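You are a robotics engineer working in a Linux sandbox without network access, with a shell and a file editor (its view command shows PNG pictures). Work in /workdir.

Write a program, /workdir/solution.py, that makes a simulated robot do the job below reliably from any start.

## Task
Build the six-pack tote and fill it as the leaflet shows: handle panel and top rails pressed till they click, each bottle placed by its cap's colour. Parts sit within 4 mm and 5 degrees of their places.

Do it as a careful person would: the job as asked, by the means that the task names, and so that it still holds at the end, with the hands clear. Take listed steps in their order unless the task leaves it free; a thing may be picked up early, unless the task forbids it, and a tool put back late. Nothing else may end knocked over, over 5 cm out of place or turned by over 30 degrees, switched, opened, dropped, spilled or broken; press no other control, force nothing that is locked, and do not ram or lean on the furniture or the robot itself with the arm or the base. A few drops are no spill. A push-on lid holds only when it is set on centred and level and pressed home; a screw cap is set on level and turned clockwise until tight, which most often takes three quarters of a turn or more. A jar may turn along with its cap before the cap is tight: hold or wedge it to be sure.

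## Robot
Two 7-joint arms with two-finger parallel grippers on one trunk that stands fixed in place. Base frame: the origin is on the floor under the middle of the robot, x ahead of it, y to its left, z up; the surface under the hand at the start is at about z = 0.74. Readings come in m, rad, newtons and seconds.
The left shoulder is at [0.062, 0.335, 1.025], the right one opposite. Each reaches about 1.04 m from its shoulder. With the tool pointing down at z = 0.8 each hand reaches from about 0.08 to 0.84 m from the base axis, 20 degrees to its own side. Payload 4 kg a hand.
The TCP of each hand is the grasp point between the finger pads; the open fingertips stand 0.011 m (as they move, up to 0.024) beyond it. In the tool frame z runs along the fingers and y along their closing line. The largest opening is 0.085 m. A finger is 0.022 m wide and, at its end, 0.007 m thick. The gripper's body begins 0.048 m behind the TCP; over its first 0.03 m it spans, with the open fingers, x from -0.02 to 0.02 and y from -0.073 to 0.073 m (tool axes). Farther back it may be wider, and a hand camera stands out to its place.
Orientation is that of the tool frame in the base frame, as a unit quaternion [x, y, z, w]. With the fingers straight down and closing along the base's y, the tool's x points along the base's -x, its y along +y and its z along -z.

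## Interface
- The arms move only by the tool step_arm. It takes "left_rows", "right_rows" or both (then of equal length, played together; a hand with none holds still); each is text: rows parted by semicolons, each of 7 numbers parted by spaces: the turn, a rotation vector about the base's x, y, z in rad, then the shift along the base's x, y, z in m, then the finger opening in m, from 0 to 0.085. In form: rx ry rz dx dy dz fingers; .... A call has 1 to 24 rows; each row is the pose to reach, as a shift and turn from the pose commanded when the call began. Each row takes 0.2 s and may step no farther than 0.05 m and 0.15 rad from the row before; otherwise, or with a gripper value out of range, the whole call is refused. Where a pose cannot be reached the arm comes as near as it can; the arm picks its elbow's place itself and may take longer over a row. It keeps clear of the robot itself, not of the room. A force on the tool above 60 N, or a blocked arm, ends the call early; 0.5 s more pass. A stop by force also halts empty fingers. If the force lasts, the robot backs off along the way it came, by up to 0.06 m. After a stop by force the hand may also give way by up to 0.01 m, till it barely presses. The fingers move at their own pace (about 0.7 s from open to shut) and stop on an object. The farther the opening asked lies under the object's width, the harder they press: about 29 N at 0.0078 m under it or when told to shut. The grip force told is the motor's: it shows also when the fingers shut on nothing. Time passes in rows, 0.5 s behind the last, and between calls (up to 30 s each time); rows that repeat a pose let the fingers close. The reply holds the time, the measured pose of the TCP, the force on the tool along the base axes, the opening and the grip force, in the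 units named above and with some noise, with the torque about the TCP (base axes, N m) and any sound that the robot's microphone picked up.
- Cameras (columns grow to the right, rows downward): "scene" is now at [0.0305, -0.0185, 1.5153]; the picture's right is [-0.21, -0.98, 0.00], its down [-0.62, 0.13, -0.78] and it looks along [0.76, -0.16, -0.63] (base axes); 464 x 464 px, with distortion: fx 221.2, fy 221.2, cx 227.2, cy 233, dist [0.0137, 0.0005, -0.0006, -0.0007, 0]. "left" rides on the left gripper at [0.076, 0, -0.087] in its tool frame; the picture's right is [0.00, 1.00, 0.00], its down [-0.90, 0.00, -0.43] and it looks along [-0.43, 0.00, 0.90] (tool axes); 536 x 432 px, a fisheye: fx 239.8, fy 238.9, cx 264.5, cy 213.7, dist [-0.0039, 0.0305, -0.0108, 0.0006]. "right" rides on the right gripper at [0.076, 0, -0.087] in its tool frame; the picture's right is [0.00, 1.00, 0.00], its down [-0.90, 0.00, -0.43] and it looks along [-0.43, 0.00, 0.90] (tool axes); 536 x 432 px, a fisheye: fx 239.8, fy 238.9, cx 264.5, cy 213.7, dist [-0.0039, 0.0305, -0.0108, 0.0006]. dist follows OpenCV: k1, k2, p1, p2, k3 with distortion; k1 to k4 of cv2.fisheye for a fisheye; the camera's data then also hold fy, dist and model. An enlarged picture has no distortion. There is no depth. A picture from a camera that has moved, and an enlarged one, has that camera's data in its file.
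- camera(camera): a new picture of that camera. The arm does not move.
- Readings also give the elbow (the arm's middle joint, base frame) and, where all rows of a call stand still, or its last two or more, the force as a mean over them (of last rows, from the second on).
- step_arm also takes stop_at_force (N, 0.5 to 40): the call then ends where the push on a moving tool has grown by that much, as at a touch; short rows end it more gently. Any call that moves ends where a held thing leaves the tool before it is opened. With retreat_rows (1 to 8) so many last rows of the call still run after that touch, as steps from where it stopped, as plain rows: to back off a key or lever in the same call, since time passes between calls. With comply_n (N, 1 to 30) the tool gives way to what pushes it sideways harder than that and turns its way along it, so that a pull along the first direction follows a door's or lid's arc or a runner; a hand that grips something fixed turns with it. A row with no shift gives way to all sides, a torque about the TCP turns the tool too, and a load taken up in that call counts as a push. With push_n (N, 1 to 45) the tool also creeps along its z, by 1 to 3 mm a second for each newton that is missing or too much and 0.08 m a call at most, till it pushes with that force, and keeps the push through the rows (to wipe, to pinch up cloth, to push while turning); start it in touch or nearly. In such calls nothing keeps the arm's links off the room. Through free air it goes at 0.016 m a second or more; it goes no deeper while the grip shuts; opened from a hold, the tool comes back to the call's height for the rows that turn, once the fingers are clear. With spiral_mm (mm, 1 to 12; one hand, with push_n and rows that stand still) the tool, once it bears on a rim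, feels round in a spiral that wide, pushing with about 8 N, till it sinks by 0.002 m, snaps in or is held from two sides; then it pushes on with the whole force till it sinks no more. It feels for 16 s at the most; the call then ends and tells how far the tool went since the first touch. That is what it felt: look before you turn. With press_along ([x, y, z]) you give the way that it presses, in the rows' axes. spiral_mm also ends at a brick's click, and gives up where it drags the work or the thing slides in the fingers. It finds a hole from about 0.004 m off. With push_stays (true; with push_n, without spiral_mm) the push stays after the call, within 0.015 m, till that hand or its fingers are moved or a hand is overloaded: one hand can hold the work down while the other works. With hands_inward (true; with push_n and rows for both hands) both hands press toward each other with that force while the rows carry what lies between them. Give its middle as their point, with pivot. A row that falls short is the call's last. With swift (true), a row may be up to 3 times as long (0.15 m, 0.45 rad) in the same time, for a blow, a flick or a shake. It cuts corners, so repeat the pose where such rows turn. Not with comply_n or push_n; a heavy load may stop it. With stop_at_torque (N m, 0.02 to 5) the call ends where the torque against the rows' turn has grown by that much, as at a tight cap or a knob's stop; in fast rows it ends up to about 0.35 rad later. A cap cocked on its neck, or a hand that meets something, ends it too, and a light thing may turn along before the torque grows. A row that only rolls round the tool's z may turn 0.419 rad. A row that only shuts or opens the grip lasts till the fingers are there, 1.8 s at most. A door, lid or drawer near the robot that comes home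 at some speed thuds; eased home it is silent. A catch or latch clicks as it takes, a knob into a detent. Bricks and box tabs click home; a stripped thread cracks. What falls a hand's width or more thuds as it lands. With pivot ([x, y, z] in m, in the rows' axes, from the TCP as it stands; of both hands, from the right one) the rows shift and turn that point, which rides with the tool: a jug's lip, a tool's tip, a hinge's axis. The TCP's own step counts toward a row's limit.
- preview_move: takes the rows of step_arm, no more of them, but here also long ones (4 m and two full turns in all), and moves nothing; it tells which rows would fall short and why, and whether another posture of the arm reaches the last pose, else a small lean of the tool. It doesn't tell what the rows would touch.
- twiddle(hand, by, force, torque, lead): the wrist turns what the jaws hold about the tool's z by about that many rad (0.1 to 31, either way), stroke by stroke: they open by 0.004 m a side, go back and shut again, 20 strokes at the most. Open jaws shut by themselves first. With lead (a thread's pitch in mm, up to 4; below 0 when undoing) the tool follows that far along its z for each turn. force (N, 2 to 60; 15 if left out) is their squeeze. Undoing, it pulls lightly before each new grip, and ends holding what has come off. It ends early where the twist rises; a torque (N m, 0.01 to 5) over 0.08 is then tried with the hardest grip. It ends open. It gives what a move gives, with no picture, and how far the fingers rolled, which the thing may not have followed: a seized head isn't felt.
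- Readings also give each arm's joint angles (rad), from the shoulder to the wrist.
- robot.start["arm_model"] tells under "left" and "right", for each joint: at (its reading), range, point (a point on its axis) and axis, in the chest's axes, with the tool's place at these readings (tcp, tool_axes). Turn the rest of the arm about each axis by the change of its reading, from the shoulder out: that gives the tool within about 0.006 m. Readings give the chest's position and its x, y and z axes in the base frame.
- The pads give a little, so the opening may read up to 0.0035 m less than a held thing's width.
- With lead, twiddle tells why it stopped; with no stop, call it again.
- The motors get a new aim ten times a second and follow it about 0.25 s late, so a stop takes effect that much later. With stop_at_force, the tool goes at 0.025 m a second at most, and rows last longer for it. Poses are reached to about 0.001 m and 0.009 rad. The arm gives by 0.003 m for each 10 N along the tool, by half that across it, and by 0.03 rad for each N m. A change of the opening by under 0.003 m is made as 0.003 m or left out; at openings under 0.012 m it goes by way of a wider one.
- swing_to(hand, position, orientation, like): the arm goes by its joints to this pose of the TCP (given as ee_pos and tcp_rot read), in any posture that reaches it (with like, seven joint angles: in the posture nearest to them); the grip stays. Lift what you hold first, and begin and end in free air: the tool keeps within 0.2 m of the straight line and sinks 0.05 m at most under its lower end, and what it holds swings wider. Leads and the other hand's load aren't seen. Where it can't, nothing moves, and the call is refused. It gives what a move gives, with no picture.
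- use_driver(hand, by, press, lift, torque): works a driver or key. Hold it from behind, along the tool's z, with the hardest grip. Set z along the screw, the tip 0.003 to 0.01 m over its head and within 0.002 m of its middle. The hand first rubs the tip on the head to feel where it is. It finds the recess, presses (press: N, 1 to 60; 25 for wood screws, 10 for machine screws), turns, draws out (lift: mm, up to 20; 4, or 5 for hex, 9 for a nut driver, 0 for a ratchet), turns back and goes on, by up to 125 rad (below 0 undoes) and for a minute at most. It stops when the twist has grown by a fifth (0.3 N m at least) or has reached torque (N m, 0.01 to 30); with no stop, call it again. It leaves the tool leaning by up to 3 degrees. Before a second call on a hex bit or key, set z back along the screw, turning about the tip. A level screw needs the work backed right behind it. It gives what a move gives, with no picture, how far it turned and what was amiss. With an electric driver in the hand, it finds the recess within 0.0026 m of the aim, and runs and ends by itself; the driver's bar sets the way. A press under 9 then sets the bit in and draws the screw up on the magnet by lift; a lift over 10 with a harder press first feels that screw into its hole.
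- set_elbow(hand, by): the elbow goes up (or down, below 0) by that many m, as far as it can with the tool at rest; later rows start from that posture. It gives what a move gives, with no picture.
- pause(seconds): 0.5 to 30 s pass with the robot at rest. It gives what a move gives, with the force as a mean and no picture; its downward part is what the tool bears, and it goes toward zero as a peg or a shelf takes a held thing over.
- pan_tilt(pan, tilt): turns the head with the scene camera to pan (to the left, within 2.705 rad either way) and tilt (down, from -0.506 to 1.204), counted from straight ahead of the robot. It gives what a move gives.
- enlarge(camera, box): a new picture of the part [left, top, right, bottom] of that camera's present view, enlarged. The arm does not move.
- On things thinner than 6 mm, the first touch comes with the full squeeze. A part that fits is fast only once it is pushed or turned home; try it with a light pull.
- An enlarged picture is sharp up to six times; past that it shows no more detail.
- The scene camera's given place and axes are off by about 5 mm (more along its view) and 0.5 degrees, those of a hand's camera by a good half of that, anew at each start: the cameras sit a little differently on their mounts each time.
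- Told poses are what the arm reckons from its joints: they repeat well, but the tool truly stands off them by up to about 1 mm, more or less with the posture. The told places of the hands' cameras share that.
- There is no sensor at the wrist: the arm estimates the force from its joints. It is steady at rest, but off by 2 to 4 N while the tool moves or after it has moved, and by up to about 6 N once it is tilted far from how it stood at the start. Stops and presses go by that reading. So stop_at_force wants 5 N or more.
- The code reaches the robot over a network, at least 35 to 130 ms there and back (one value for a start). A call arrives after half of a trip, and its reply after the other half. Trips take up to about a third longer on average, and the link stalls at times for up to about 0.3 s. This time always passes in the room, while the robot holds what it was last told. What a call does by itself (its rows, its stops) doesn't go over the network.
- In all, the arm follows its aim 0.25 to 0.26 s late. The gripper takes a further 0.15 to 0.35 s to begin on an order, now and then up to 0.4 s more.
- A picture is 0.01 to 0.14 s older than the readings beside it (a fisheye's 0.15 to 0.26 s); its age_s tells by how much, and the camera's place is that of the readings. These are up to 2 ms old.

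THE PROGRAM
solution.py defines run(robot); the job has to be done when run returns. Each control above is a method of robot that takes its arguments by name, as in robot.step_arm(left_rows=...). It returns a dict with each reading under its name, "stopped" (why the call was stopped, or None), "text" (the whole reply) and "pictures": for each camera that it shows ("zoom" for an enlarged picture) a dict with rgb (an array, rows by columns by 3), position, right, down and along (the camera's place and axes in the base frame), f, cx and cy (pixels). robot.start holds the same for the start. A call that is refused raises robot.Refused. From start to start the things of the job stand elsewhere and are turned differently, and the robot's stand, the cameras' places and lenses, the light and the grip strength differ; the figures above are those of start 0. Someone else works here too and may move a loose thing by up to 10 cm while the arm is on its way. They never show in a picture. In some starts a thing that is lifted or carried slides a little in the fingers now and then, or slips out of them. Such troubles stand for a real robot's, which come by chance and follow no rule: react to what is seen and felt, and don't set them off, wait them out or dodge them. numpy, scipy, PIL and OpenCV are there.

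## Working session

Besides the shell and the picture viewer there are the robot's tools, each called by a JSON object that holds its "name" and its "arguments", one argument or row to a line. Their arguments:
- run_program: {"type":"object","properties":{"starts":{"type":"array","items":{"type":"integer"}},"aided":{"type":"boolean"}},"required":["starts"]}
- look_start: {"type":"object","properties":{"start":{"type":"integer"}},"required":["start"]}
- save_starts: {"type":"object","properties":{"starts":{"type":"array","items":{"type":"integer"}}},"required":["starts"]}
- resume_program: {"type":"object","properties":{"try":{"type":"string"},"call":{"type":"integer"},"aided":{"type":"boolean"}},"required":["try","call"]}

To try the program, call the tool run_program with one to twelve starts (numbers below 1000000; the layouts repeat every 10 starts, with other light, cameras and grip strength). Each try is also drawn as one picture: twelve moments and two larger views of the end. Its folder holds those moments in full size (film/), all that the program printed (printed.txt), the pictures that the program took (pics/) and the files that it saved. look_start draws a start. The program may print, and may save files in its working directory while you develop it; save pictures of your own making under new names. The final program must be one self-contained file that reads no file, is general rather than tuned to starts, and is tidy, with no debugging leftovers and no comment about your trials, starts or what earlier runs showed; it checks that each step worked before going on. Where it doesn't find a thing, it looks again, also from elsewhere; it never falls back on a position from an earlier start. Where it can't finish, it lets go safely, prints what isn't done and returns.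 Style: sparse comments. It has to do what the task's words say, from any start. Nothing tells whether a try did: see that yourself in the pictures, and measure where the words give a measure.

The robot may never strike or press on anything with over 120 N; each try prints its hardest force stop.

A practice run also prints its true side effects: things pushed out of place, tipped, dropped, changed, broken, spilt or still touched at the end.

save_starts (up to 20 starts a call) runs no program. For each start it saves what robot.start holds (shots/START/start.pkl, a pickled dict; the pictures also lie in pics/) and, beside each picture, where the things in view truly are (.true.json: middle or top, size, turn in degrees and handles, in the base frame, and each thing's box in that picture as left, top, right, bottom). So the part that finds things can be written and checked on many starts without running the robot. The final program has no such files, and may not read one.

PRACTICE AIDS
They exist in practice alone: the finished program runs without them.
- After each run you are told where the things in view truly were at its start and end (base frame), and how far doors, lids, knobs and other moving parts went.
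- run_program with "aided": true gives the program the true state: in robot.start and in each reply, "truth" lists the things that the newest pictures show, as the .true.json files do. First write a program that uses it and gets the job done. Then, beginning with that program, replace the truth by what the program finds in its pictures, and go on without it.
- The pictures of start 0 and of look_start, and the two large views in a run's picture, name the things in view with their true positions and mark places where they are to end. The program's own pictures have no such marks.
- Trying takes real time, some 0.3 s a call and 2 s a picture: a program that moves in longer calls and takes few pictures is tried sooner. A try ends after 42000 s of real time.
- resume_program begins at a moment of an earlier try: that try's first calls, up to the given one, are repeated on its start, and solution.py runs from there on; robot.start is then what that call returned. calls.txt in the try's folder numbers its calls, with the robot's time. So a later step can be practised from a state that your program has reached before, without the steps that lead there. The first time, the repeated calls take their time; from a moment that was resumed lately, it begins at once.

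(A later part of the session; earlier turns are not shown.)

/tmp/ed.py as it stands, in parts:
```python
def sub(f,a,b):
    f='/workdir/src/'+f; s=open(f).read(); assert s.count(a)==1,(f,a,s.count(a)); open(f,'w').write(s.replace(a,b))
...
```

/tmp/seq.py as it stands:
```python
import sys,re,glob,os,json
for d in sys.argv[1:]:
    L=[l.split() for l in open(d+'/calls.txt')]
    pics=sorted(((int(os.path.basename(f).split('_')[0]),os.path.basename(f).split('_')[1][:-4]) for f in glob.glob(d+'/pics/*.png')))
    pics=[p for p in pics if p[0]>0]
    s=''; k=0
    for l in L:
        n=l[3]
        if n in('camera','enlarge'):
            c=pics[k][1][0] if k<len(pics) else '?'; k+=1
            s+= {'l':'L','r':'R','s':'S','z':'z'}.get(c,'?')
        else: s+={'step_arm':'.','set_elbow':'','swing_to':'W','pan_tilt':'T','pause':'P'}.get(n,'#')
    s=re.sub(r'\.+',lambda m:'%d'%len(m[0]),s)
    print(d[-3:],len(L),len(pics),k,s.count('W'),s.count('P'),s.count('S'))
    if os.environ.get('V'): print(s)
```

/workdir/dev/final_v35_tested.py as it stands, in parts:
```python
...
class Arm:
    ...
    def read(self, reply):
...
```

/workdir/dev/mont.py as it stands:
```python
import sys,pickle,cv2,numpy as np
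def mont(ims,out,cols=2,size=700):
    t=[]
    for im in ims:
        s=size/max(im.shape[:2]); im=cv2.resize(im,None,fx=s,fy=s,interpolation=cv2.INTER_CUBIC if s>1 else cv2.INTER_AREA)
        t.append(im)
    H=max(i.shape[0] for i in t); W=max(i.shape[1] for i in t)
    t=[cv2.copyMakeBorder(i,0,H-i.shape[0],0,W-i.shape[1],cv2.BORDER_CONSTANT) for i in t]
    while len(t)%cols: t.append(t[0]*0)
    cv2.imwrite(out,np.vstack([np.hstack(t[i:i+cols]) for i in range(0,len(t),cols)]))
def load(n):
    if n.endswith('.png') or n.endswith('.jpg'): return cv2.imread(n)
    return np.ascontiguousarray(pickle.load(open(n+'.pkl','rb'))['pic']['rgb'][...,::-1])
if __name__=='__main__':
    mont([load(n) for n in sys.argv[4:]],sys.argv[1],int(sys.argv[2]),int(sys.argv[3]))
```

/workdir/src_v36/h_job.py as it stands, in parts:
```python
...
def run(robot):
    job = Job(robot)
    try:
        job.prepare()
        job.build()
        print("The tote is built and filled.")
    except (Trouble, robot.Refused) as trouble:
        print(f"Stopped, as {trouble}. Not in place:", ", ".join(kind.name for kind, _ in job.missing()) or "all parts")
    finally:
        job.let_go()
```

```bash
cd /workdir; python3 - <<'E'
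exec(open('/tmp/ed.py').read())
sub('h_job.py','''    except (Trouble, robot.Refused) as trouble:
        print(f"Stopped, as {trouble}. Not in place:"''','''    except Exception as trouble:
        print(f"Stopped: {trouble}. Not in place:"''')
E
cp -r src src_v37; python3 dev/final.py; python3 -m py_compile solution.py; diff dev/final_v35_tested.py solution.py; grep -nE "open\(|pickle|note\(|import " solution.py
```

```text
2904 lines, longest 156
1475a1476,1480
> def all_round(T):
>     """Guesses round the leaflet, as its printed lines match also where it is off."""
>     return [T @ flat(*step, 0) for step in grid(np.zeros(2), 0.048, 0.016)]
> 
> 
1630,1631c1635,1636
<         if body.support < 0.85 and things[0].kind and not things[0].round and not things[0].fallen:
<             other = max(map(fitted, lengthwise(things[0].T)), key=merit)
---
>         if body.support < 0.85 and (things[0] is self.leaflet or things[0].kind and not things[0].round and not things[0].fallen):
>             other = max(map(fitted, (lengthwise if things[0].kind else all_round)(things[0].T)), key=merit)
1837c1842,1843
<             self.find(thing)
---
>             if thing is not self.leaflet:
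>                 self.find(thing)
1847,1848c1853,1855
<             body = Body(FLOOR, self.floor.T, spread(10, 10, 8, 1, 1, 2))
<             fit([view], [body], self.around(self.floor), (20, 6, 2, 1.2))
---
>             guesses = [Body(FLOOR, self.floor.T, spread(10, 10, 8, 1, 1, 2)) for _ in range(2)]
>             search(guesses[1], view, grid(self.floor.T[:3, 3], 0.084, 0.012), yaw_of(self.floor.T) + np.arange(-6, 7, 3))
>             body = max((fit([view], [guess], self.around(self.floor), (20, 6, 2, 1.2))[0] for guess in guesses), key=merit)
1873c1880,1881
<         for _ in range(3):
---
>         for look in (self.locate, self.locate, self.find):
>             look(self.leaflet)
1883d1890
<             self.locate(self.leaflet)
2894,2895c2901,2902
<     except (Trouble, robot.Refused) as trouble:
<         print(f"Stopped, as {trouble}. Not in place:", ", ".join(kind.name for kind, _ in job.missing()) or "all parts")
---
>     except Exception as trouble:
>         print(f"Stopped: {trouble}. Not in place:", ", ".join(kind.name for kind, _ in job.missing()) or "all parts")
2:import math
3:from collections import namedtuple
4:from contextlib import suppress
5:from functools import cache, cached_property
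6:from heapq import heappop, heappush, merge
7:from itertools import chain, count, islice, product
9:import cv2
10:import numpy as np
11:from numpy.linalg import inv
12:from scipy.optimize import least_squares
13:from scipy.spatial import ConvexHull
14:from scipy.spatial.transform import Rotation
```

{"name": "run_program", "arguments": {
  "starts": [220,221,222,223,224,225,226,227,228,229]
}}

```text
start 220: the program ran to its end; ended at 1865 s after 1135 calls; force stops 0; side effects: none; picture: runs/059_start220/film.png
truly, at the start (base frame, m): tote floor middle [0.705, -0.185, 0.748], turned -93.0 degrees; end panel middle [0.626, 0.095, 0.806], turned -79.0 degrees; cross divider middle [0.641, 0.02, 0.787], turned 11.0 degrees; end panel middle [0.618, 0.132, 0.806], turned -79.0 degrees; cross divider middle [0.633, 0.057, 0.787], turned 11.0 degrees; plain slat middle [0.75, -0.377, 0.762], turned 5.0 degrees; plain slat middle [0.753, -0.411, 0.762], turned 5.0 degrees; name slat middle [0.756, -0.445, 0.762], turned 5.0 degrees; name slat middle [0.759, -0.479, 0.762], turned 5.0 degrees; plain slat middle [0.762, -0.513, 0.762], turned 5.0 degrees; plain slat middle [0.765, -0.547, 0.762], turned 5.0 degrees; yellow-capped bottle middle [0.605, 0.323, 0.853], turned -170.0 degrees; red-capped bottle middle [0.695, 0.334, 0.853], turned -82.0 degrees; blue-capped bottle middle [0.883, 0.147, 0.853], turned 87.0 degrees; yellow-capped bottle middle [0.715, -0.686, 0.853], turned -84.0 degrees; red-capped bottle middle [0.828, -0.679, 0.853], turned 117.0 degrees
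truly, at the end (base frame, m): tote floor middle [0.613, -0.174, 0.748], turned -94.0 degrees; end panel middle [0.619, -0.066, 0.804], turned 86.0 degrees; cross divider middle [0.611, -0.208, 0.785], turned -4.0 degrees; end panel middle [0.606, -0.281, 0.804], turned -94.0 degrees; cross divider middle [0.615, -0.138, 0.785], turned -4.0 degrees; plain slat middle [0.542, -0.169, 0.772], turned 86.0 degrees; name slat middle [0.684, -0.177, 0.804], turned 87.0 degrees; name slat middle [0.542, -0.168, 0.804], turned 86.0 degrees; plain slat middle [0.542, -0.169, 0.835], turned 86.0 degrees; plain slat middle [0.684, -0.178, 0.835], turned 87.0 degrees; yellow-capped bottle middle [0.582, -0.102, 0.869], turned 142.0 degrees; red-capped bottle middle [0.577, -0.172, 0.869], turned -115.0 degrees; blue-capped bottle middle [0.573, -0.239, 0.869], turned 69.0 degrees; yellow-capped bottle middle [0.654, -0.107, 0.869], turned 3.0 degrees; red-capped bottle middle [0.649, -0.176, 0.869], turned 143.0 degrees; blue-capped bottle middle [0.646, -0.245, 0.869], turned -63.0 degrees
The tote is built and filled.

start 221: the program ran to its end; ended at 1994 s after 1211 calls; force stops 0; side effects: none; picture: runs/059_start221/film.png
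truly, at the start (base frame, m): tote floor middle [0.719, -0.164, 0.748], turned -85.0 degrees; end panel middle [0.69, 0.112, 0.806], turned -78.0 degrees; cross divider middle [0.705, 0.038, 0.787], turned 12.0 degrees; end panel middle [0.682, 0.149, 0.806], turned -78.0 degrees; cross divider middle [0.697, 0.075, 0.787], turned 12.0 degrees; plain slat middle [0.622, -0.354, 0.762], turned 20.0 degrees; plain slat middle [0.634, -0.386, 0.762], turned 20.0 degrees; name slat middle [0.646, -0.418, 0.762], turned 20.0 degrees; name slat middle [0.657, -0.45, 0.762], turned 20.0 degrees; plain slat middle [0.669, -0.482, 0.762], turned 20.0 degrees; plain slat middle [0.681, -0.514, 0.762], turned 20.0 degrees; yellow-capped bottle middle [0.569, 0.32, 0.853], turned -101.0 degrees; red-capped bottle middle [0.689, 0.312, 0.853], turned -66.0 degrees; blue-capped bottle middle [0.895, 0.358, 0.853], turned 170.0 degrees; yellow-capped bottle middle [0.664, -0.604, 0.853], turned 84.0 degrees; red-capped bottle middle [0.862, -0.667, 0.853], turned 110.0 degrees
truly, at the end (base frame, m): tote floor middle [0.624, -0.15, 0.748], turned -86.0 degrees; end panel middle [0.616, -0.042, 0.804], turned 94.0 degrees; cross divider middle [0.627, -0.185, 0.785], turned 4.0 degrees; end panel middle [0.632, -0.258, 0.804], turned -86.0 degrees; cross divider middle [0.622, -0.115, 0.785], turned 4.0 degrees; plain slat middle [0.553, -0.155, 0.772], turned 94.0 degrees; name slat middle [0.553, -0.155, 0.804], turned 94.0 degrees; plain slat middle [0.695, -0.145, 0.835], turned 94.0 degrees; plain slat middle [0.553, -0.156, 0.835], turned 94.0 degrees; yellow-capped bottle middle [0.584, -0.083, 0.869], turned -81.0 degrees; red-capped bottle middle [0.66, -0.149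, 0.869], turned -32.0 degrees; blue-capped bottle middle [0.594, -0.221, 0.869], turned 145.0 degrees; yellow-capped bottle middle [0.655, -0.078, 0.869], turned 178.0 degrees; red-capped bottle middle [0.589, -0.154, 0.869], turned 114.0 degrees; blue-capped bottle middle [0.666, -0.218, 0.869], turned 119.0 degrees; handle panel middle [0.624, -0.15, 0.853], turned -86.0 degrees
The tote is built and filled.

start 222: the program ran to its end; ended at 1943 s after 1187 calls; force stops 0; side effects: none; picture: runs/059_start222/film.png
truly, at the start (base frame, m): tote floor middle [0.709, -0.131, 0.748], turned -96.0 degrees; end panel middle [0.661, 0.135, 0.806], turned -91.0 degrees; cross divider middle [0.659, 0.059, 0.787], turned -1.0 degrees; end panel middle [0.662, 0.173, 0.806], turned -91.0 degrees; cross divider middle [0.66, 0.097, 0.787], turned -1.0 degrees; plain slat middle [0.664, -0.353, 0.762], turned 27.0 degrees; plain slat middle [0.679, -0.384, 0.762], turned 27.0 degrees; name slat middle [0.694, -0.414, 0.762], turned 27.0 degrees; name slat middle [0.71, -0.444, 0.762], turned 27.0 degrees; plain slat middle [0.725, -0.475, 0.762], turned 27.0 degrees; plain slat middle [0.74, -0.505, 0.762], turned 27.0 degrees; yellow-capped bottle middle [0.6, 0.298, 0.853], turned -28.0 degrees; red-capped bottle middle [0.761, 0.382, 0.853], turned -63.0 degrees; blue-capped bottle middle [0.921, 0.286, 0.853], turned -67.0 degrees; yellow-capped bottle middle [0.74, -0.607, 0.853], turned 91.0 degrees; red-capped bottle middle [0.942, -0.589, 0.853], turned 135.0 degrees
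truly, at the end (base frame, m): tote floor middle [0.631, -0.121, 0.748], turned -96.0 degrees; end panel middle [0.642, -0.013, 0.804], turned 84.0 degrees; cross divider middle [0.635, -0.086, 0.785], turned -6.0 degrees; end panel middle [0.62, -0.228, 0.804], turned -96.0 degrees; cross divider middle [0.627, -0.156, 0.785], turned -6.0 degrees; plain slat middle [0.56, -0.113, 0.772], turned 84.0 degrees; name slat middle [0.56, -0.113, 0.804], turned 84.0 degrees; plain slat middle [0.702, -0.128, 0.835], turned 84.0 degrees; plain slat middle [0.56, -0.113, 0.835], turned 84.0 degrees; yellow-capped bottle middle [0.602, -0.047, 0.869], turned -34.0 degrees; red-capped bottle middle [0.667, -0.124, 0.869], turned -100.0 degrees; blue-capped bottle middle [0.588, -0.185, 0.869], turned -28.0 degrees; yellow-capped bottle middle [0.675, -0.054, 0.869], turned 175.0 degrees; red-capped bottle middle [0.595, -0.117, 0.869], turned 159.0 degrees; blue-capped bottle middle [0.66, -0.194, 0.869], turned -119.0 degrees; handle panel middle [0.631, -0.121, 0.853], turned -96.0 degrees
The tote is built and filled.

start 223: the program ran to its end; ended at 1958 s after 1124 calls; force stops 0; side effects: none; picture: runs/059_start223/film.png
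truly, at the start (base frame, m): tote floor middle [0.72, -0.15, 0.748], turned -90.0 degrees; end panel middle [0.656, 0.133, 0.806], turned -102.0 degrees; cross divider middle [0.641, 0.058, 0.787], turned -12.0 degrees; end panel middle [0.663, 0.17, 0.806], turned -102.0 degrees; cross divider middle [0.648, 0.095, 0.787], turned -12.0 degrees; plain slat middle [0.737, -0.332, 0.762], turned 17.0 degrees; plain slat middle [0.747, -0.364, 0.762], turned 17.0 degrees; name slat middle [0.757, -0.397, 0.762], turned 17.0 degrees; name slat middle [0.767, -0.429, 0.762], turned 17.0 degrees; plain slat middle [0.777, -0.462, 0.762], turned 17.0 degrees; plain slat middle [0.788, -0.494, 0.762], turned 17.0 degrees; yellow-capped bottle middle [0.615, 0.392, 0.853], turned -91.0 degrees; red-capped bottle middle [0.695, 0.298, 0.853], turned -102.0 degrees; blue-capped bottle middle [0.863, 0.396, 0.853], turned 6.0 degrees; yellow-capped bottle middle [0.664, -0.592, 0.853], turned 15.0 degrees; red-capped bottle middle [0.862, -0.641, 0.853], turned -166.0 degrees
truly, at the end (base frame, m): tote floor middle [0.61, -0.146, 0.748], turned -90.0 degrees; end panel middle [0.61, -0.038, 0.804], turned 90.0 degrees; cross divider middle [0.61, -0.181, 0.785], turned 0.0 degrees; end panel middle [0.61, -0.254, 0.804], turned -90.0 degrees; cross divider middle [0.61, -0.111, 0.785], turned 0.0 degrees; plain slat middle [0.539, -0.146, 0.772], turned 90.0 degrees; name slat middle [0.539, -0.145, 0.804], turned 90.0 degrees; plain slat middle [0.681, -0.147, 0.835], turned 90.0 degrees; plain slat middle [0.539, -0.146, 0.835], turned 90.0 degrees; yellow-capped bottle middle [0.574, -0.076, 0.869], turned -166.0 degrees; red-capped bottle middle [0.647, -0.146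, 0.869], turned -73.0 degrees; blue-capped bottle middle [0.575, -0.215, 0.869], turned -25.0 degrees; yellow-capped bottle middle [0.647, -0.075, 0.869], turned 105.0 degrees; red-capped bottle middle [0.574, -0.145, 0.869], turned -122.0 degrees; blue-capped bottle middle [0.646, -0.216, 0.869], turned -115.0 degrees; handle panel middle [0.61, -0.146, 0.853], turned -90.0 degrees
The tote is built and filled.

start 224: the program ran to its end; ended at 2174 s after 1265 calls; force stops 0; side effects: none; picture: runs/059_start224/film.png
truly, at the start (base frame, m): tote floor middle [0.74, -0.193, 0.748], turned -94.0 degrees; end panel middle [0.619, 0.064, 0.806], turned -92.0 degrees; cross divider middle [0.617, -0.012, 0.787], turned -2.0 degrees; end panel middle [0.62, 0.102, 0.806], turned -92.0 degrees; cross divider middle [0.618, 0.026, 0.787], turned -2.0 degrees; plain slat middle [0.692, -0.356, 0.762], turned 2.0 degrees; plain slat middle [0.693, -0.39, 0.762], turned 2.0 degrees; name slat middle [0.694, -0.424, 0.762], turned 2.0 degrees; name slat middle [0.695, -0.458, 0.762], turned 2.0 degrees; plain slat middle [0.696, -0.492, 0.762], turned 2.0 degrees; plain slat middle [0.697, -0.526, 0.762], turned 2.0 degrees; yellow-capped bottle middle [0.595, 0.276, 0.853], turned -117.0 degrees; red-capped bottle middle [0.689, 0.308, 0.853], turned -100.0 degrees; blue-capped bottle middle [0.803, 0.237, 0.853], turned 63.0 degrees; yellow-capped bottle middle [0.622, -0.591, 0.853], turned -88.0 degrees; red-capped bottle middle [0.904, -0.665, 0.853], turned 40.0 degrees
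truly, at the end (base frame, m): tote floor middle [0.597, -0.18, 0.748], turned -94.0 degrees; end panel middle [0.605, -0.072, 0.804], turned 86.0 degrees; cross divider middle [0.599, -0.145, 0.785], turned -4.0 degrees; end panel middle [0.588, -0.288, 0.804], turned -94.0 degrees; cross divider middle [0.594, -0.215, 0.785], turned -4.0 degrees; plain slat middle [0.667, -0.185, 0.835], turned 86.0 degrees; name slat middle [0.526, -0.174, 0.804], turned 86.0 degrees; plain slat middle [0.526, -0.174, 0.772], turned 86.0 degrees; plain slat middle [0.526, -0.175, 0.835], turned 85.0 degrees; yellow-capped bottle middle [0.566, -0.108, 0.869], turned -166.0 degrees; red-capped bottle middle [0.633, -0.182, 0.869], turned -74.0 degrees; blue-capped bottle middle [0.554, -0.247, 0.869], turned 89.0 degrees; yellow-capped bottle middle [0.639, -0.112, 0.869], turned 23.0 degrees; red-capped bottle middle [0.56, -0.178, 0.869], turned 65.0 degrees; blue-capped bottle middle [0.628, -0.252, 0.869], turned 36.0 degrees; handle panel middle [0.597, -0.18, 0.853], turned -94.0 degrees
The tote is built and filled.

start 225: the program ran to its end; ended at 1883 s after 1137 calls; force stops 0; side effects: none; picture: runs/059_start225/film.png
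truly, at the start (base frame, m): tote floor middle [0.712, -0.169, 0.748], turned -91.0 degrees; end panel middle [0.714, 0.12, 0.806], turned -87.0 degrees; cross divider middle [0.718, 0.045, 0.787], turned 3.0 degrees; end panel middle [0.711, 0.158, 0.806], turned -87.0 degrees; cross divider middle [0.716, 0.083, 0.787], turned 3.0 degrees; plain slat middle [0.668, -0.367, 0.762], turned 16.0 degrees; plain slat middle [0.677, -0.399, 0.762], turned 16.0 degrees; name slat middle [0.686, -0.432, 0.762], turned 16.0 degrees; name slat middle [0.695, -0.465, 0.762], turned 16.0 degrees; plain slat middle [0.704, -0.498, 0.762], turned 16.0 degrees; plain slat middle [0.714, -0.53, 0.762], turned 16.0 degrees; yellow-capped bottle middle [0.568, 0.308, 0.853], turned 148.0 degrees; red-capped bottle middle [0.752, 0.312, 0.853], turned 154.0 degrees; blue-capped bottle middle [0.902, 0.304, 0.853], turned -15.0 degrees; yellow-capped bottle middle [0.707, -0.638, 0.853], turned -70.0 degrees; red-capped bottle middle [0.89, -0.6, 0.853], turned -133.0 degrees
truly, at the end (base frame, m): tote floor middle [0.612, -0.143, 0.748], turned -91.0 degrees; end panel middle [0.614, -0.035, 0.804], turned 89.0 degrees; cross divider middle [0.613, -0.108, 0.785], turned -1.0 degrees; end panel middle [0.611, -0.251, 0.804], turned -91.0 degrees; cross divider middle [0.612, -0.178, 0.785], turned -1.0 degrees; plain slat middle [0.541, -0.143, 0.772], turned 89.0 degrees; name slat middle [0.541, -0.141, 0.804], turned 89.0 degrees; plain slat middle [0.683, -0.144, 0.835], turned 89.0 degrees; plain slat middle [0.541, -0.142, 0.835], turned 89.0 degrees; yellow-capped bottle middle [0.579, -0.072, 0.869], turned 102.0 degrees; red-capped bottle middle [0.649, -0.143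, 0.869], turned -177.0 degrees; blue-capped bottle middle [0.575, -0.212, 0.869], turned 14.0 degrees; yellow-capped bottle middle [0.649, -0.073, 0.869], turned 18.0 degrees; red-capped bottle middle [0.577, -0.143, 0.869], turned -134.0 degrees; blue-capped bottle middle [0.648, -0.214, 0.869], turned -78.0 degrees; handle panel middle [0.612, -0.143, 0.853], turned -91.0 degrees
The tote is built and filled.

start 226: the program ran to its end; ended at 2594 s after 1366 calls; force stops 0; side effects: none; picture: runs/059_start226/film.png
truly, at the start (base frame, m): tote floor middle [0.733, -0.151, 0.748], turned -90.0 degrees; end panel middle [0.72, 0.088, 0.806], turned -93.0 degrees; cross divider middle [0.716, 0.012, 0.787], turned -3.0 degrees; end panel middle [0.722, 0.126, 0.806], turned -93.0 degrees; cross divider middle [0.718, 0.05, 0.787], turned -3.0 degrees; plain slat middle [0.723, -0.31, 0.762], turned 1.0 degrees; plain slat middle [0.723, -0.344, 0.762], turned 1.0 degrees; name slat middle [0.724, -0.378, 0.762], turned 1.0 degrees; name slat middle [0.724, -0.412, 0.762], turned 1.0 degrees; plain slat middle [0.724, -0.446, 0.762], turned 1.0 degrees; plain slat middle [0.725, -0.48, 0.762], turned 1.0 degrees; yellow-capped bottle middle [0.602, 0.361, 0.853], turned -152.0 degrees; red-capped bottle middle [0.713, 0.268, 0.853], turned 153.0 degrees; blue-capped bottle middle [0.949, 0.232, 0.853], turned -177.0 degrees; yellow-capped bottle middle [0.685, -0.607, 0.853], turned -58.0 degrees; red-capped bottle middle [0.89, -0.555, 0.853], turned 22.0 degrees
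truly, at the end (base frame, m): tote floor middle [0.607, -0.154, 0.748], turned -91.0 degrees; end panel middle [0.609, -0.046, 0.804], turned 89.0 degrees; cross divider middle [0.607, -0.119, 0.785], turned -1.0 degrees; end panel middle [0.605, -0.262, 0.804], turned -91.0 degrees; cross divider middle [0.606, -0.189, 0.785], turned 179.0 degrees; plain slat middle [0.535, -0.153, 0.772], turned 89.0 degrees; name slat middle [0.677, -0.155, 0.804], turned 89.0 degrees; name slat middle [0.535, -0.152, 0.804], turned 89.0 degrees; plain slat middle [0.677, -0.156, 0.835], turned 89.0 degrees; plain slat middle [0.535, -0.152, 0.835], turned 89.0 degrees; yellow-capped bottle middle [0.572, -0.084, 0.869], turned -141.0 degrees; red-capped bottle middle [0.643, -0.156, 0.869], turned -179.0 degrees; blue-capped bottle middle [0.569, -0.221, 0.869], turned -178.0 degrees; yellow-capped bottle middle [0.644, -0.086, 0.869], turned 31.0 degrees; red-capped bottle middle [0.571, -0.153, 0.869], turned 66.0 degrees; blue-capped bottle middle [0.641, -0.224, 0.869], turned -135.0 degrees
The tote is built and filled.

start 227: the program ran to its end; ended at 1878 s after 1098 calls; force stops 0; side effects: none; picture: runs/059_start227/film.png
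truly, at the start (base frame, m): tote floor middle [0.747, -0.148, 0.748], turned -95.0 degrees; end panel middle [0.674, 0.111, 0.806], turned -75.0 degrees; cross divider middle [0.693, 0.038, 0.787], turned 15.0 degrees; end panel middle [0.664, 0.148, 0.806], turned -75.0 degrees; cross divider middle [0.683, 0.074, 0.787], turned 15.0 degrees; plain slat middle [0.794, -0.349, 0.762], turned -21.0 degrees; plain slat middle [0.782, -0.381, 0.762], turned -21.0 degrees; name slat middle [0.77, -0.413, 0.762], turned -21.0 degrees; name slat middle [0.758, -0.444, 0.762], turned -21.0 degrees; plain slat middle [0.746, -0.476, 0.762], turned -21.0 degrees; plain slat middle [0.734, -0.508, 0.762], turned -21.0 degrees; yellow-capped bottle middle [0.614, 0.317, 0.853], turned 98.0 degrees; red-capped bottle middle [0.7, 0.289, 0.853], turned -102.0 degrees; blue-capped bottle middle [0.909, 0.249, 0.853], turned -120.0 degrees; yellow-capped bottle middle [0.708, -0.612, 0.853], turned -80.0 degrees; red-capped bottle middle [0.939, -0.549, 0.853], turned -44.0 degrees
truly, at the end (base frame, m): tote floor middle [0.611, -0.155, 0.748], turned -95.0 degrees; end panel middle [0.62, -0.047, 0.804], turned 85.0 degrees; cross divider middle [0.608, -0.19, 0.785], turned -5.0 degrees; end panel middle [0.601, -0.263, 0.804], turned -95.0 degrees; cross divider middle [0.614, -0.121, 0.785], turned -5.0 degrees; plain slat middle [0.54, -0.149, 0.835], turned 85.0 degrees; plain slat middle [0.681, -0.161, 0.835], turned 85.0 degrees; name slat middle [0.54, -0.149, 0.804], turned 85.0 degrees; name slat middle [0.681, -0.161, 0.804], turned 85.0 degrees; plain slat middle [0.54, -0.148, 0.772], turned 85.0 degrees; yellow-capped bottle middle [0.58, -0.081, 0.869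], turned 93.0 degrees; red-capped bottle middle [0.648, -0.159, 0.869], turned -78.0 degrees; blue-capped bottle middle [0.569, -0.222, 0.869], turned -80.0 degrees; yellow-capped bottle middle [0.653, -0.089, 0.869], turned 6.0 degrees; red-capped bottle middle [0.576, -0.153, 0.869], turned -33.0 degrees; blue-capped bottle middle [0.641, -0.229, 0.869], turned -69.0 degrees
The tote is built and filled.

start 228: the program ran to its end; ended at 1958 s after 1127 calls; force stops 0; side effects: none; picture: runs/059_start228/film.png
truly, at the start (base frame, m): tote floor middle [0.732, -0.17, 0.748], turned -89.0 degrees; end panel middle [0.675, 0.102, 0.806], turned -102.0 degrees; cross divider middle [0.659, 0.028, 0.787], turned -12.0 degrees; end panel middle [0.683, 0.14, 0.806], turned -102.0 degrees; cross divider middle [0.667, 0.065, 0.787], turned -12.0 degrees; plain slat middle [0.655, -0.351, 0.762], turned -5.0 degrees; plain slat middle [0.652, -0.385, 0.762], turned -5.0 degrees; name slat middle [0.649, -0.419, 0.762], turned -5.0 degrees; name slat middle [0.646, -0.453, 0.762], turned -5.0 degrees; plain slat middle [0.643, -0.487, 0.762], turned -5.0 degrees; plain slat middle [0.64, -0.521, 0.762], turned -5.0 degrees; yellow-capped bottle middle [0.568, 0.401, 0.853], turned -113.0 degrees; red-capped bottle middle [0.629, 0.301, 0.853], turned -9.0 degrees; blue-capped bottle middle [0.844, 0.285, 0.853], turned 76.0 degrees; yellow-capped bottle middle [0.707, -0.618, 0.853], turned -85.0 degrees; red-capped bottle middle [0.851, -0.599, 0.853], turned -65.0 degrees
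truly, at the end (base frame, m): tote floor middle [0.613, -0.166, 0.748], turned -89.0 degrees; end panel middle [0.611, -0.058, 0.804], turned 91.0 degrees; cross divider middle [0.614, -0.201, 0.785], turned 1.0 degrees; end panel middle [0.615, -0.275, 0.804], turned -89.0 degrees; cross divider middle [0.612, -0.132, 0.785], turned 1.0 degrees; plain slat middle [0.542, -0.168, 0.772], turned 91.0 degrees; name slat middle [0.542, -0.168, 0.804], turned 91.0 degrees; plain slat middle [0.684, -0.165, 0.835], turned 91.0 degrees; plain slat middle [0.542, -0.167, 0.835], turned 91.0 degrees; yellow-capped bottle middle [0.577, -0.098, 0.869], turned -96.0 degrees; red-capped bottle middle [0.577, -0.168, 0.869], turned 21.0 degrees; blue-capped bottle middle [0.577, -0.236, 0.869], turned 107.0 degrees; yellow-capped bottle middle [0.648, -0.096, 0.869], turned -9.0 degrees; red-capped bottle middle [0.65, -0.165, 0.869], turned -50.0 degrees; blue-capped bottle middle [0.65, -0.236, 0.869], turned 105.0 degrees; handle panel middle [0.613, -0.166, 0.853], turned -89.0 degrees
The tote is built and filled.

start 229: the program ran to its end; ended at 1889 s after 1129 calls; force stops 0; side effects: none; picture: runs/059_start229/film.png
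truly, at the start (base frame, m): tote floor middle [0.696, -0.142, 0.748], turned 89.0 degrees; end panel middle [0.675, 0.141, 0.806], turned -93.0 degrees; cross divider middle [0.671, 0.065, 0.787], turned -3.0 degrees; end panel middle [0.677, 0.179, 0.806], turned -93.0 degrees; cross divider middle [0.673, 0.103, 0.787], turned -3.0 degrees; plain slat middle [0.676, -0.329, 0.762], turned 4.0 degrees; plain slat middle [0.679, -0.362, 0.762], turned 4.0 degrees; name slat middle [0.681, -0.396, 0.762], turned 4.0 degrees; name slat middle [0.684, -0.43, 0.762], turned 4.0 degrees; plain slat middle [0.686, -0.464, 0.762], turned 4.0 degrees; plain slat middle [0.689, -0.498, 0.762], turned 4.0 degrees; yellow-capped bottle middle [0.591, 0.328, 0.853], turned -100.0 degrees; red-capped bottle middle [0.717, 0.331, 0.853], turned -103.0 degrees; blue-capped bottle middle [0.909, 0.335, 0.853], turned -165.0 degrees; yellow-capped bottle middle [0.697, -0.641, 0.853], turned 49.0 degrees; red-capped bottle middle [0.9, -0.706, 0.853], turned 59.0 degrees
truly, at the end (base frame, m): tote floor middle [0.626, -0.138, 0.748], turned 90.0 degrees; end panel middle [0.627, -0.029, 0.804], turned 90.0 degrees; cross divider middle [0.625, -0.173, 0.785], turned 0.0 degrees; end panel middle [0.625, -0.246, 0.804], turned -90.0 degrees; cross divider middle [0.626, -0.102, 0.785], turned 0.0 degrees; plain slat middle [0.555, -0.137, 0.772], turned 89.0 degrees; name slat middle [0.697, -0.138, 0.804], turned 89.0 degrees; name slat middle [0.555, -0.137, 0.804], turned 89.0 degrees; plain slat middle [0.697, -0.138, 0.835], turned 89.0 degrees; plain slat middle [0.555, -0.137, 0.835], turned 89.0 degrees; yellow-capped bottle middle [0.591, -0.068, 0.869], turned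 -101.0 degrees; red-capped bottle middle [0.662, -0.137, 0.869], turned -73.0 degrees; blue-capped bottle middle [0.589, -0.206, 0.869], turned -136.0 degrees; yellow-capped bottle middle [0.661, -0.068, 0.869], turned 138.0 degrees; red-capped bottle middle [0.59, -0.138, 0.869], turned 88.0 degrees; blue-capped bottle middle [0.661, -0.208, 0.869], turned 159.0 degrees
The tote is built and filled.
```

```bash
cd /workdir; cp solution.py dev/final_v37_tested.py; fs=""; for s in 220 221 222 223 224 225 226 227 228 229; do fs="$fs $(ls runs/059_start$s/pics/*_zoom.png | awk -F/ '{split($4,a,"_"); print a[1], $0}' | sort -n | tail -1 | cut -d' ' -f2)"; done; python3 dev/mont.py /tmp/m.png 4 340 $fs; cat /tmp/seq2.py; V=1 python3 /tmp/seq.py runs/059_start22[0-9] > /tmp/seqs.txt; python3 - <<'E'
import re
L=open('/tmp/seqs.txt').read().split('\n')
for i in range(0,len(L)-1,2):
    s=L[i+1]; s=s[s.index('R1R1')+4:] if 'R1R1' in s else s
    s=re.sub(r'z{4,}','Z',s)
    s=re.sub(r'[LR]z\d+zLR\d+z[zLR]{2}\d+zLR\d+zLR(\d+zLR)?\d+z+','|',s)
    s=re.sub(r'\d+zR\d+zR\d+z+','p',s)
    print(L[i],s)
E
```

```text
import sys,re,glob,os,json
def seq(d):
    L=[l.split() for l in open(d+'/calls.txt')]
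    pics=sorted(((int(os.path.basename(f).split('_')[0]),os.path.basename(f).split('_')[1][:-4],f) for f in glob.glob(d+'/pics/*.png')))
    pics=[p for p in pics if p[0]>0]
    toks=[]; k=0
    for l in L:
        n=l[3]
        if n in('camera','enlarge'): toks.append([{'l':'L','r':'R','s':'S','z':'z'}[pics[k][1][0]],pics[k][2],l[0],l[1]]); k+=1
        elif n=='step_arm':
            if toks and toks[-1][1] is None and toks[-1][0].isdigit(): toks[-1][0]=str(int(toks[-1][0])+1)
            else: toks.append(['1',None,l[0],l[1]])
        elif n!='set_elbow': toks.append([{'swing_to':'W','pan_tilt':'T','pause':'P'}[n],None,l[0],l[1]])
    return toks
def around(d,pat):
    t=seq(d); s=''.join(x[0] for x in t); i=s.index(pat); pos=0; out=[]
    for x in t:
        if i<=pos<i+len(pat): out.append(x)
        pos+=len(x[0])
    return out
if __name__=='__main__':
    o=around(sys.argv[1],sys.argv[2]); print(' '.join('%s@%s/%s'%(x[0],x[2],x[3]) for x in o),file=sys.stderr); print(' '.join(x[1] for x in o if x[1]))
220 1135 417 417 2 0 2 Z2Rz8R1zz2Rz5Z2Rz5Z3Rz8R1Z4|4|3|3|2|p2|2|4|4|6zz3|4|2Rz1Z2|p2|p3|3|4|3|3|3Lz9zLR2zLz6zLR2zLR5Z3L4R1
221 1211 425 425 2 0 2 Z4Lz8L4zz4Rz5zzz4Rz5Z4Rz5zzz2Rz8R3zz4Rz8R3Z3|3|4|3|2|p4|4|4|R7zLR1zLR2zLR8zz4|3|3|3|p4|p3|3|3|3|3|3|3L4R1
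222 1187 413 413 5 0 2 Z2Rz1Z2Rz12R1zz2Rz5Z3Rz8R3zz2Rz8R3Z3|1W1|3|3|1W1|p4|4|4|4|3|3|4|p2|p3|3|3|1W1|3|3|3L4R1
223 1124 403 403 5 0 2 Z2Rz8R1zz2Rz5zzz2Rz5Z3|1W1|3|4|1W1|p2|4|4|4|8zz8zz4|4|2|p4|p3|3|3Rz11zLR4zzz6zLR2zLR3W3zz3|3|3|3L4R1
224 1265 404 404 5 0 2 Z2Rz12R1z4Rz6Z4Rz6zz2Rz8R3zz3|1W1|3|3|1W1|p4|4|4|4|4|4|3|p2Rz9Z3L4R1z2RzpLR8zL22zLR1zLz4zLR2zLR6zp3|3Rz9Z3z4R4|4|1W1|3|3Lz11zLR4zzz6zLR2zLR6Z3L4R1
225 1137 412 412 3 0 2 Z4Lz8L4zz2Rz5Z2Rz5zzz4Rz7Z2Rz8R1Z3|1W1|3|3|2|p4|4|4|4|3|3|2|p4|p3|3|3|3|3|3|3L4R1
226 1366 487 487 5 0 2 Z2Rz8R3z4Rz8Z3Rz7zz3Rz6zz4Rz8R3zz3|6zLR2zLR6z1W1|3Lz13Z1L2R1zz4Rz8R3Z1L2R1Z1L2R1Z1L2R1Z1L2R1Z1L2R1z4Rz5Z1L2R4RzpLR7zL4zLR4zzz3zLR2zLR5Z3|2|p4|4|LR3W1z3|3Rz12Z3L4R1z4Rz4zR6zLR4zzR7zLR1zLR2zLR4z3|3|4|p2|p3|3|3|3Rz5zR4R1z3|3|1W1Lz11zLR4zLz6zLR2zLR6Z3L4R1
227 1098 385 385 3 0 2 Z2Rz10R1zz2Rz6zz3Rz5Z3Rz6Z4|3|4|3|2|p3|4|4|4|4|2|2|p4|p3|3|3|1W1|3|3Lz11zLR4zLz4zLR2zLR6Z3L4R1
228 1127 392 392 5 0 2 Z2Rz10R2z2Rz6Z2Rz6zz2Rz8R1zz3|1W1|4|4|1W1|p2|LR1W4z2|2|2|4|4|4Rz9Z2z3R5|p4|p3|3|6zLR2zLR4z4|3|3|3|3L4R1
229 1129 401 401 6 0 2 Z3Rz14R1zz2Rz5Z2Rz8R1Z3|1W1|3|3|1W1|p4|4|4|4|4|4|3|p2|p3|3Rz10zLR4zzR6zLR2zLR4W3zz3|1W1|3|3Lz10zLR4zLz3zLR2zLR6Z3L4R1
```

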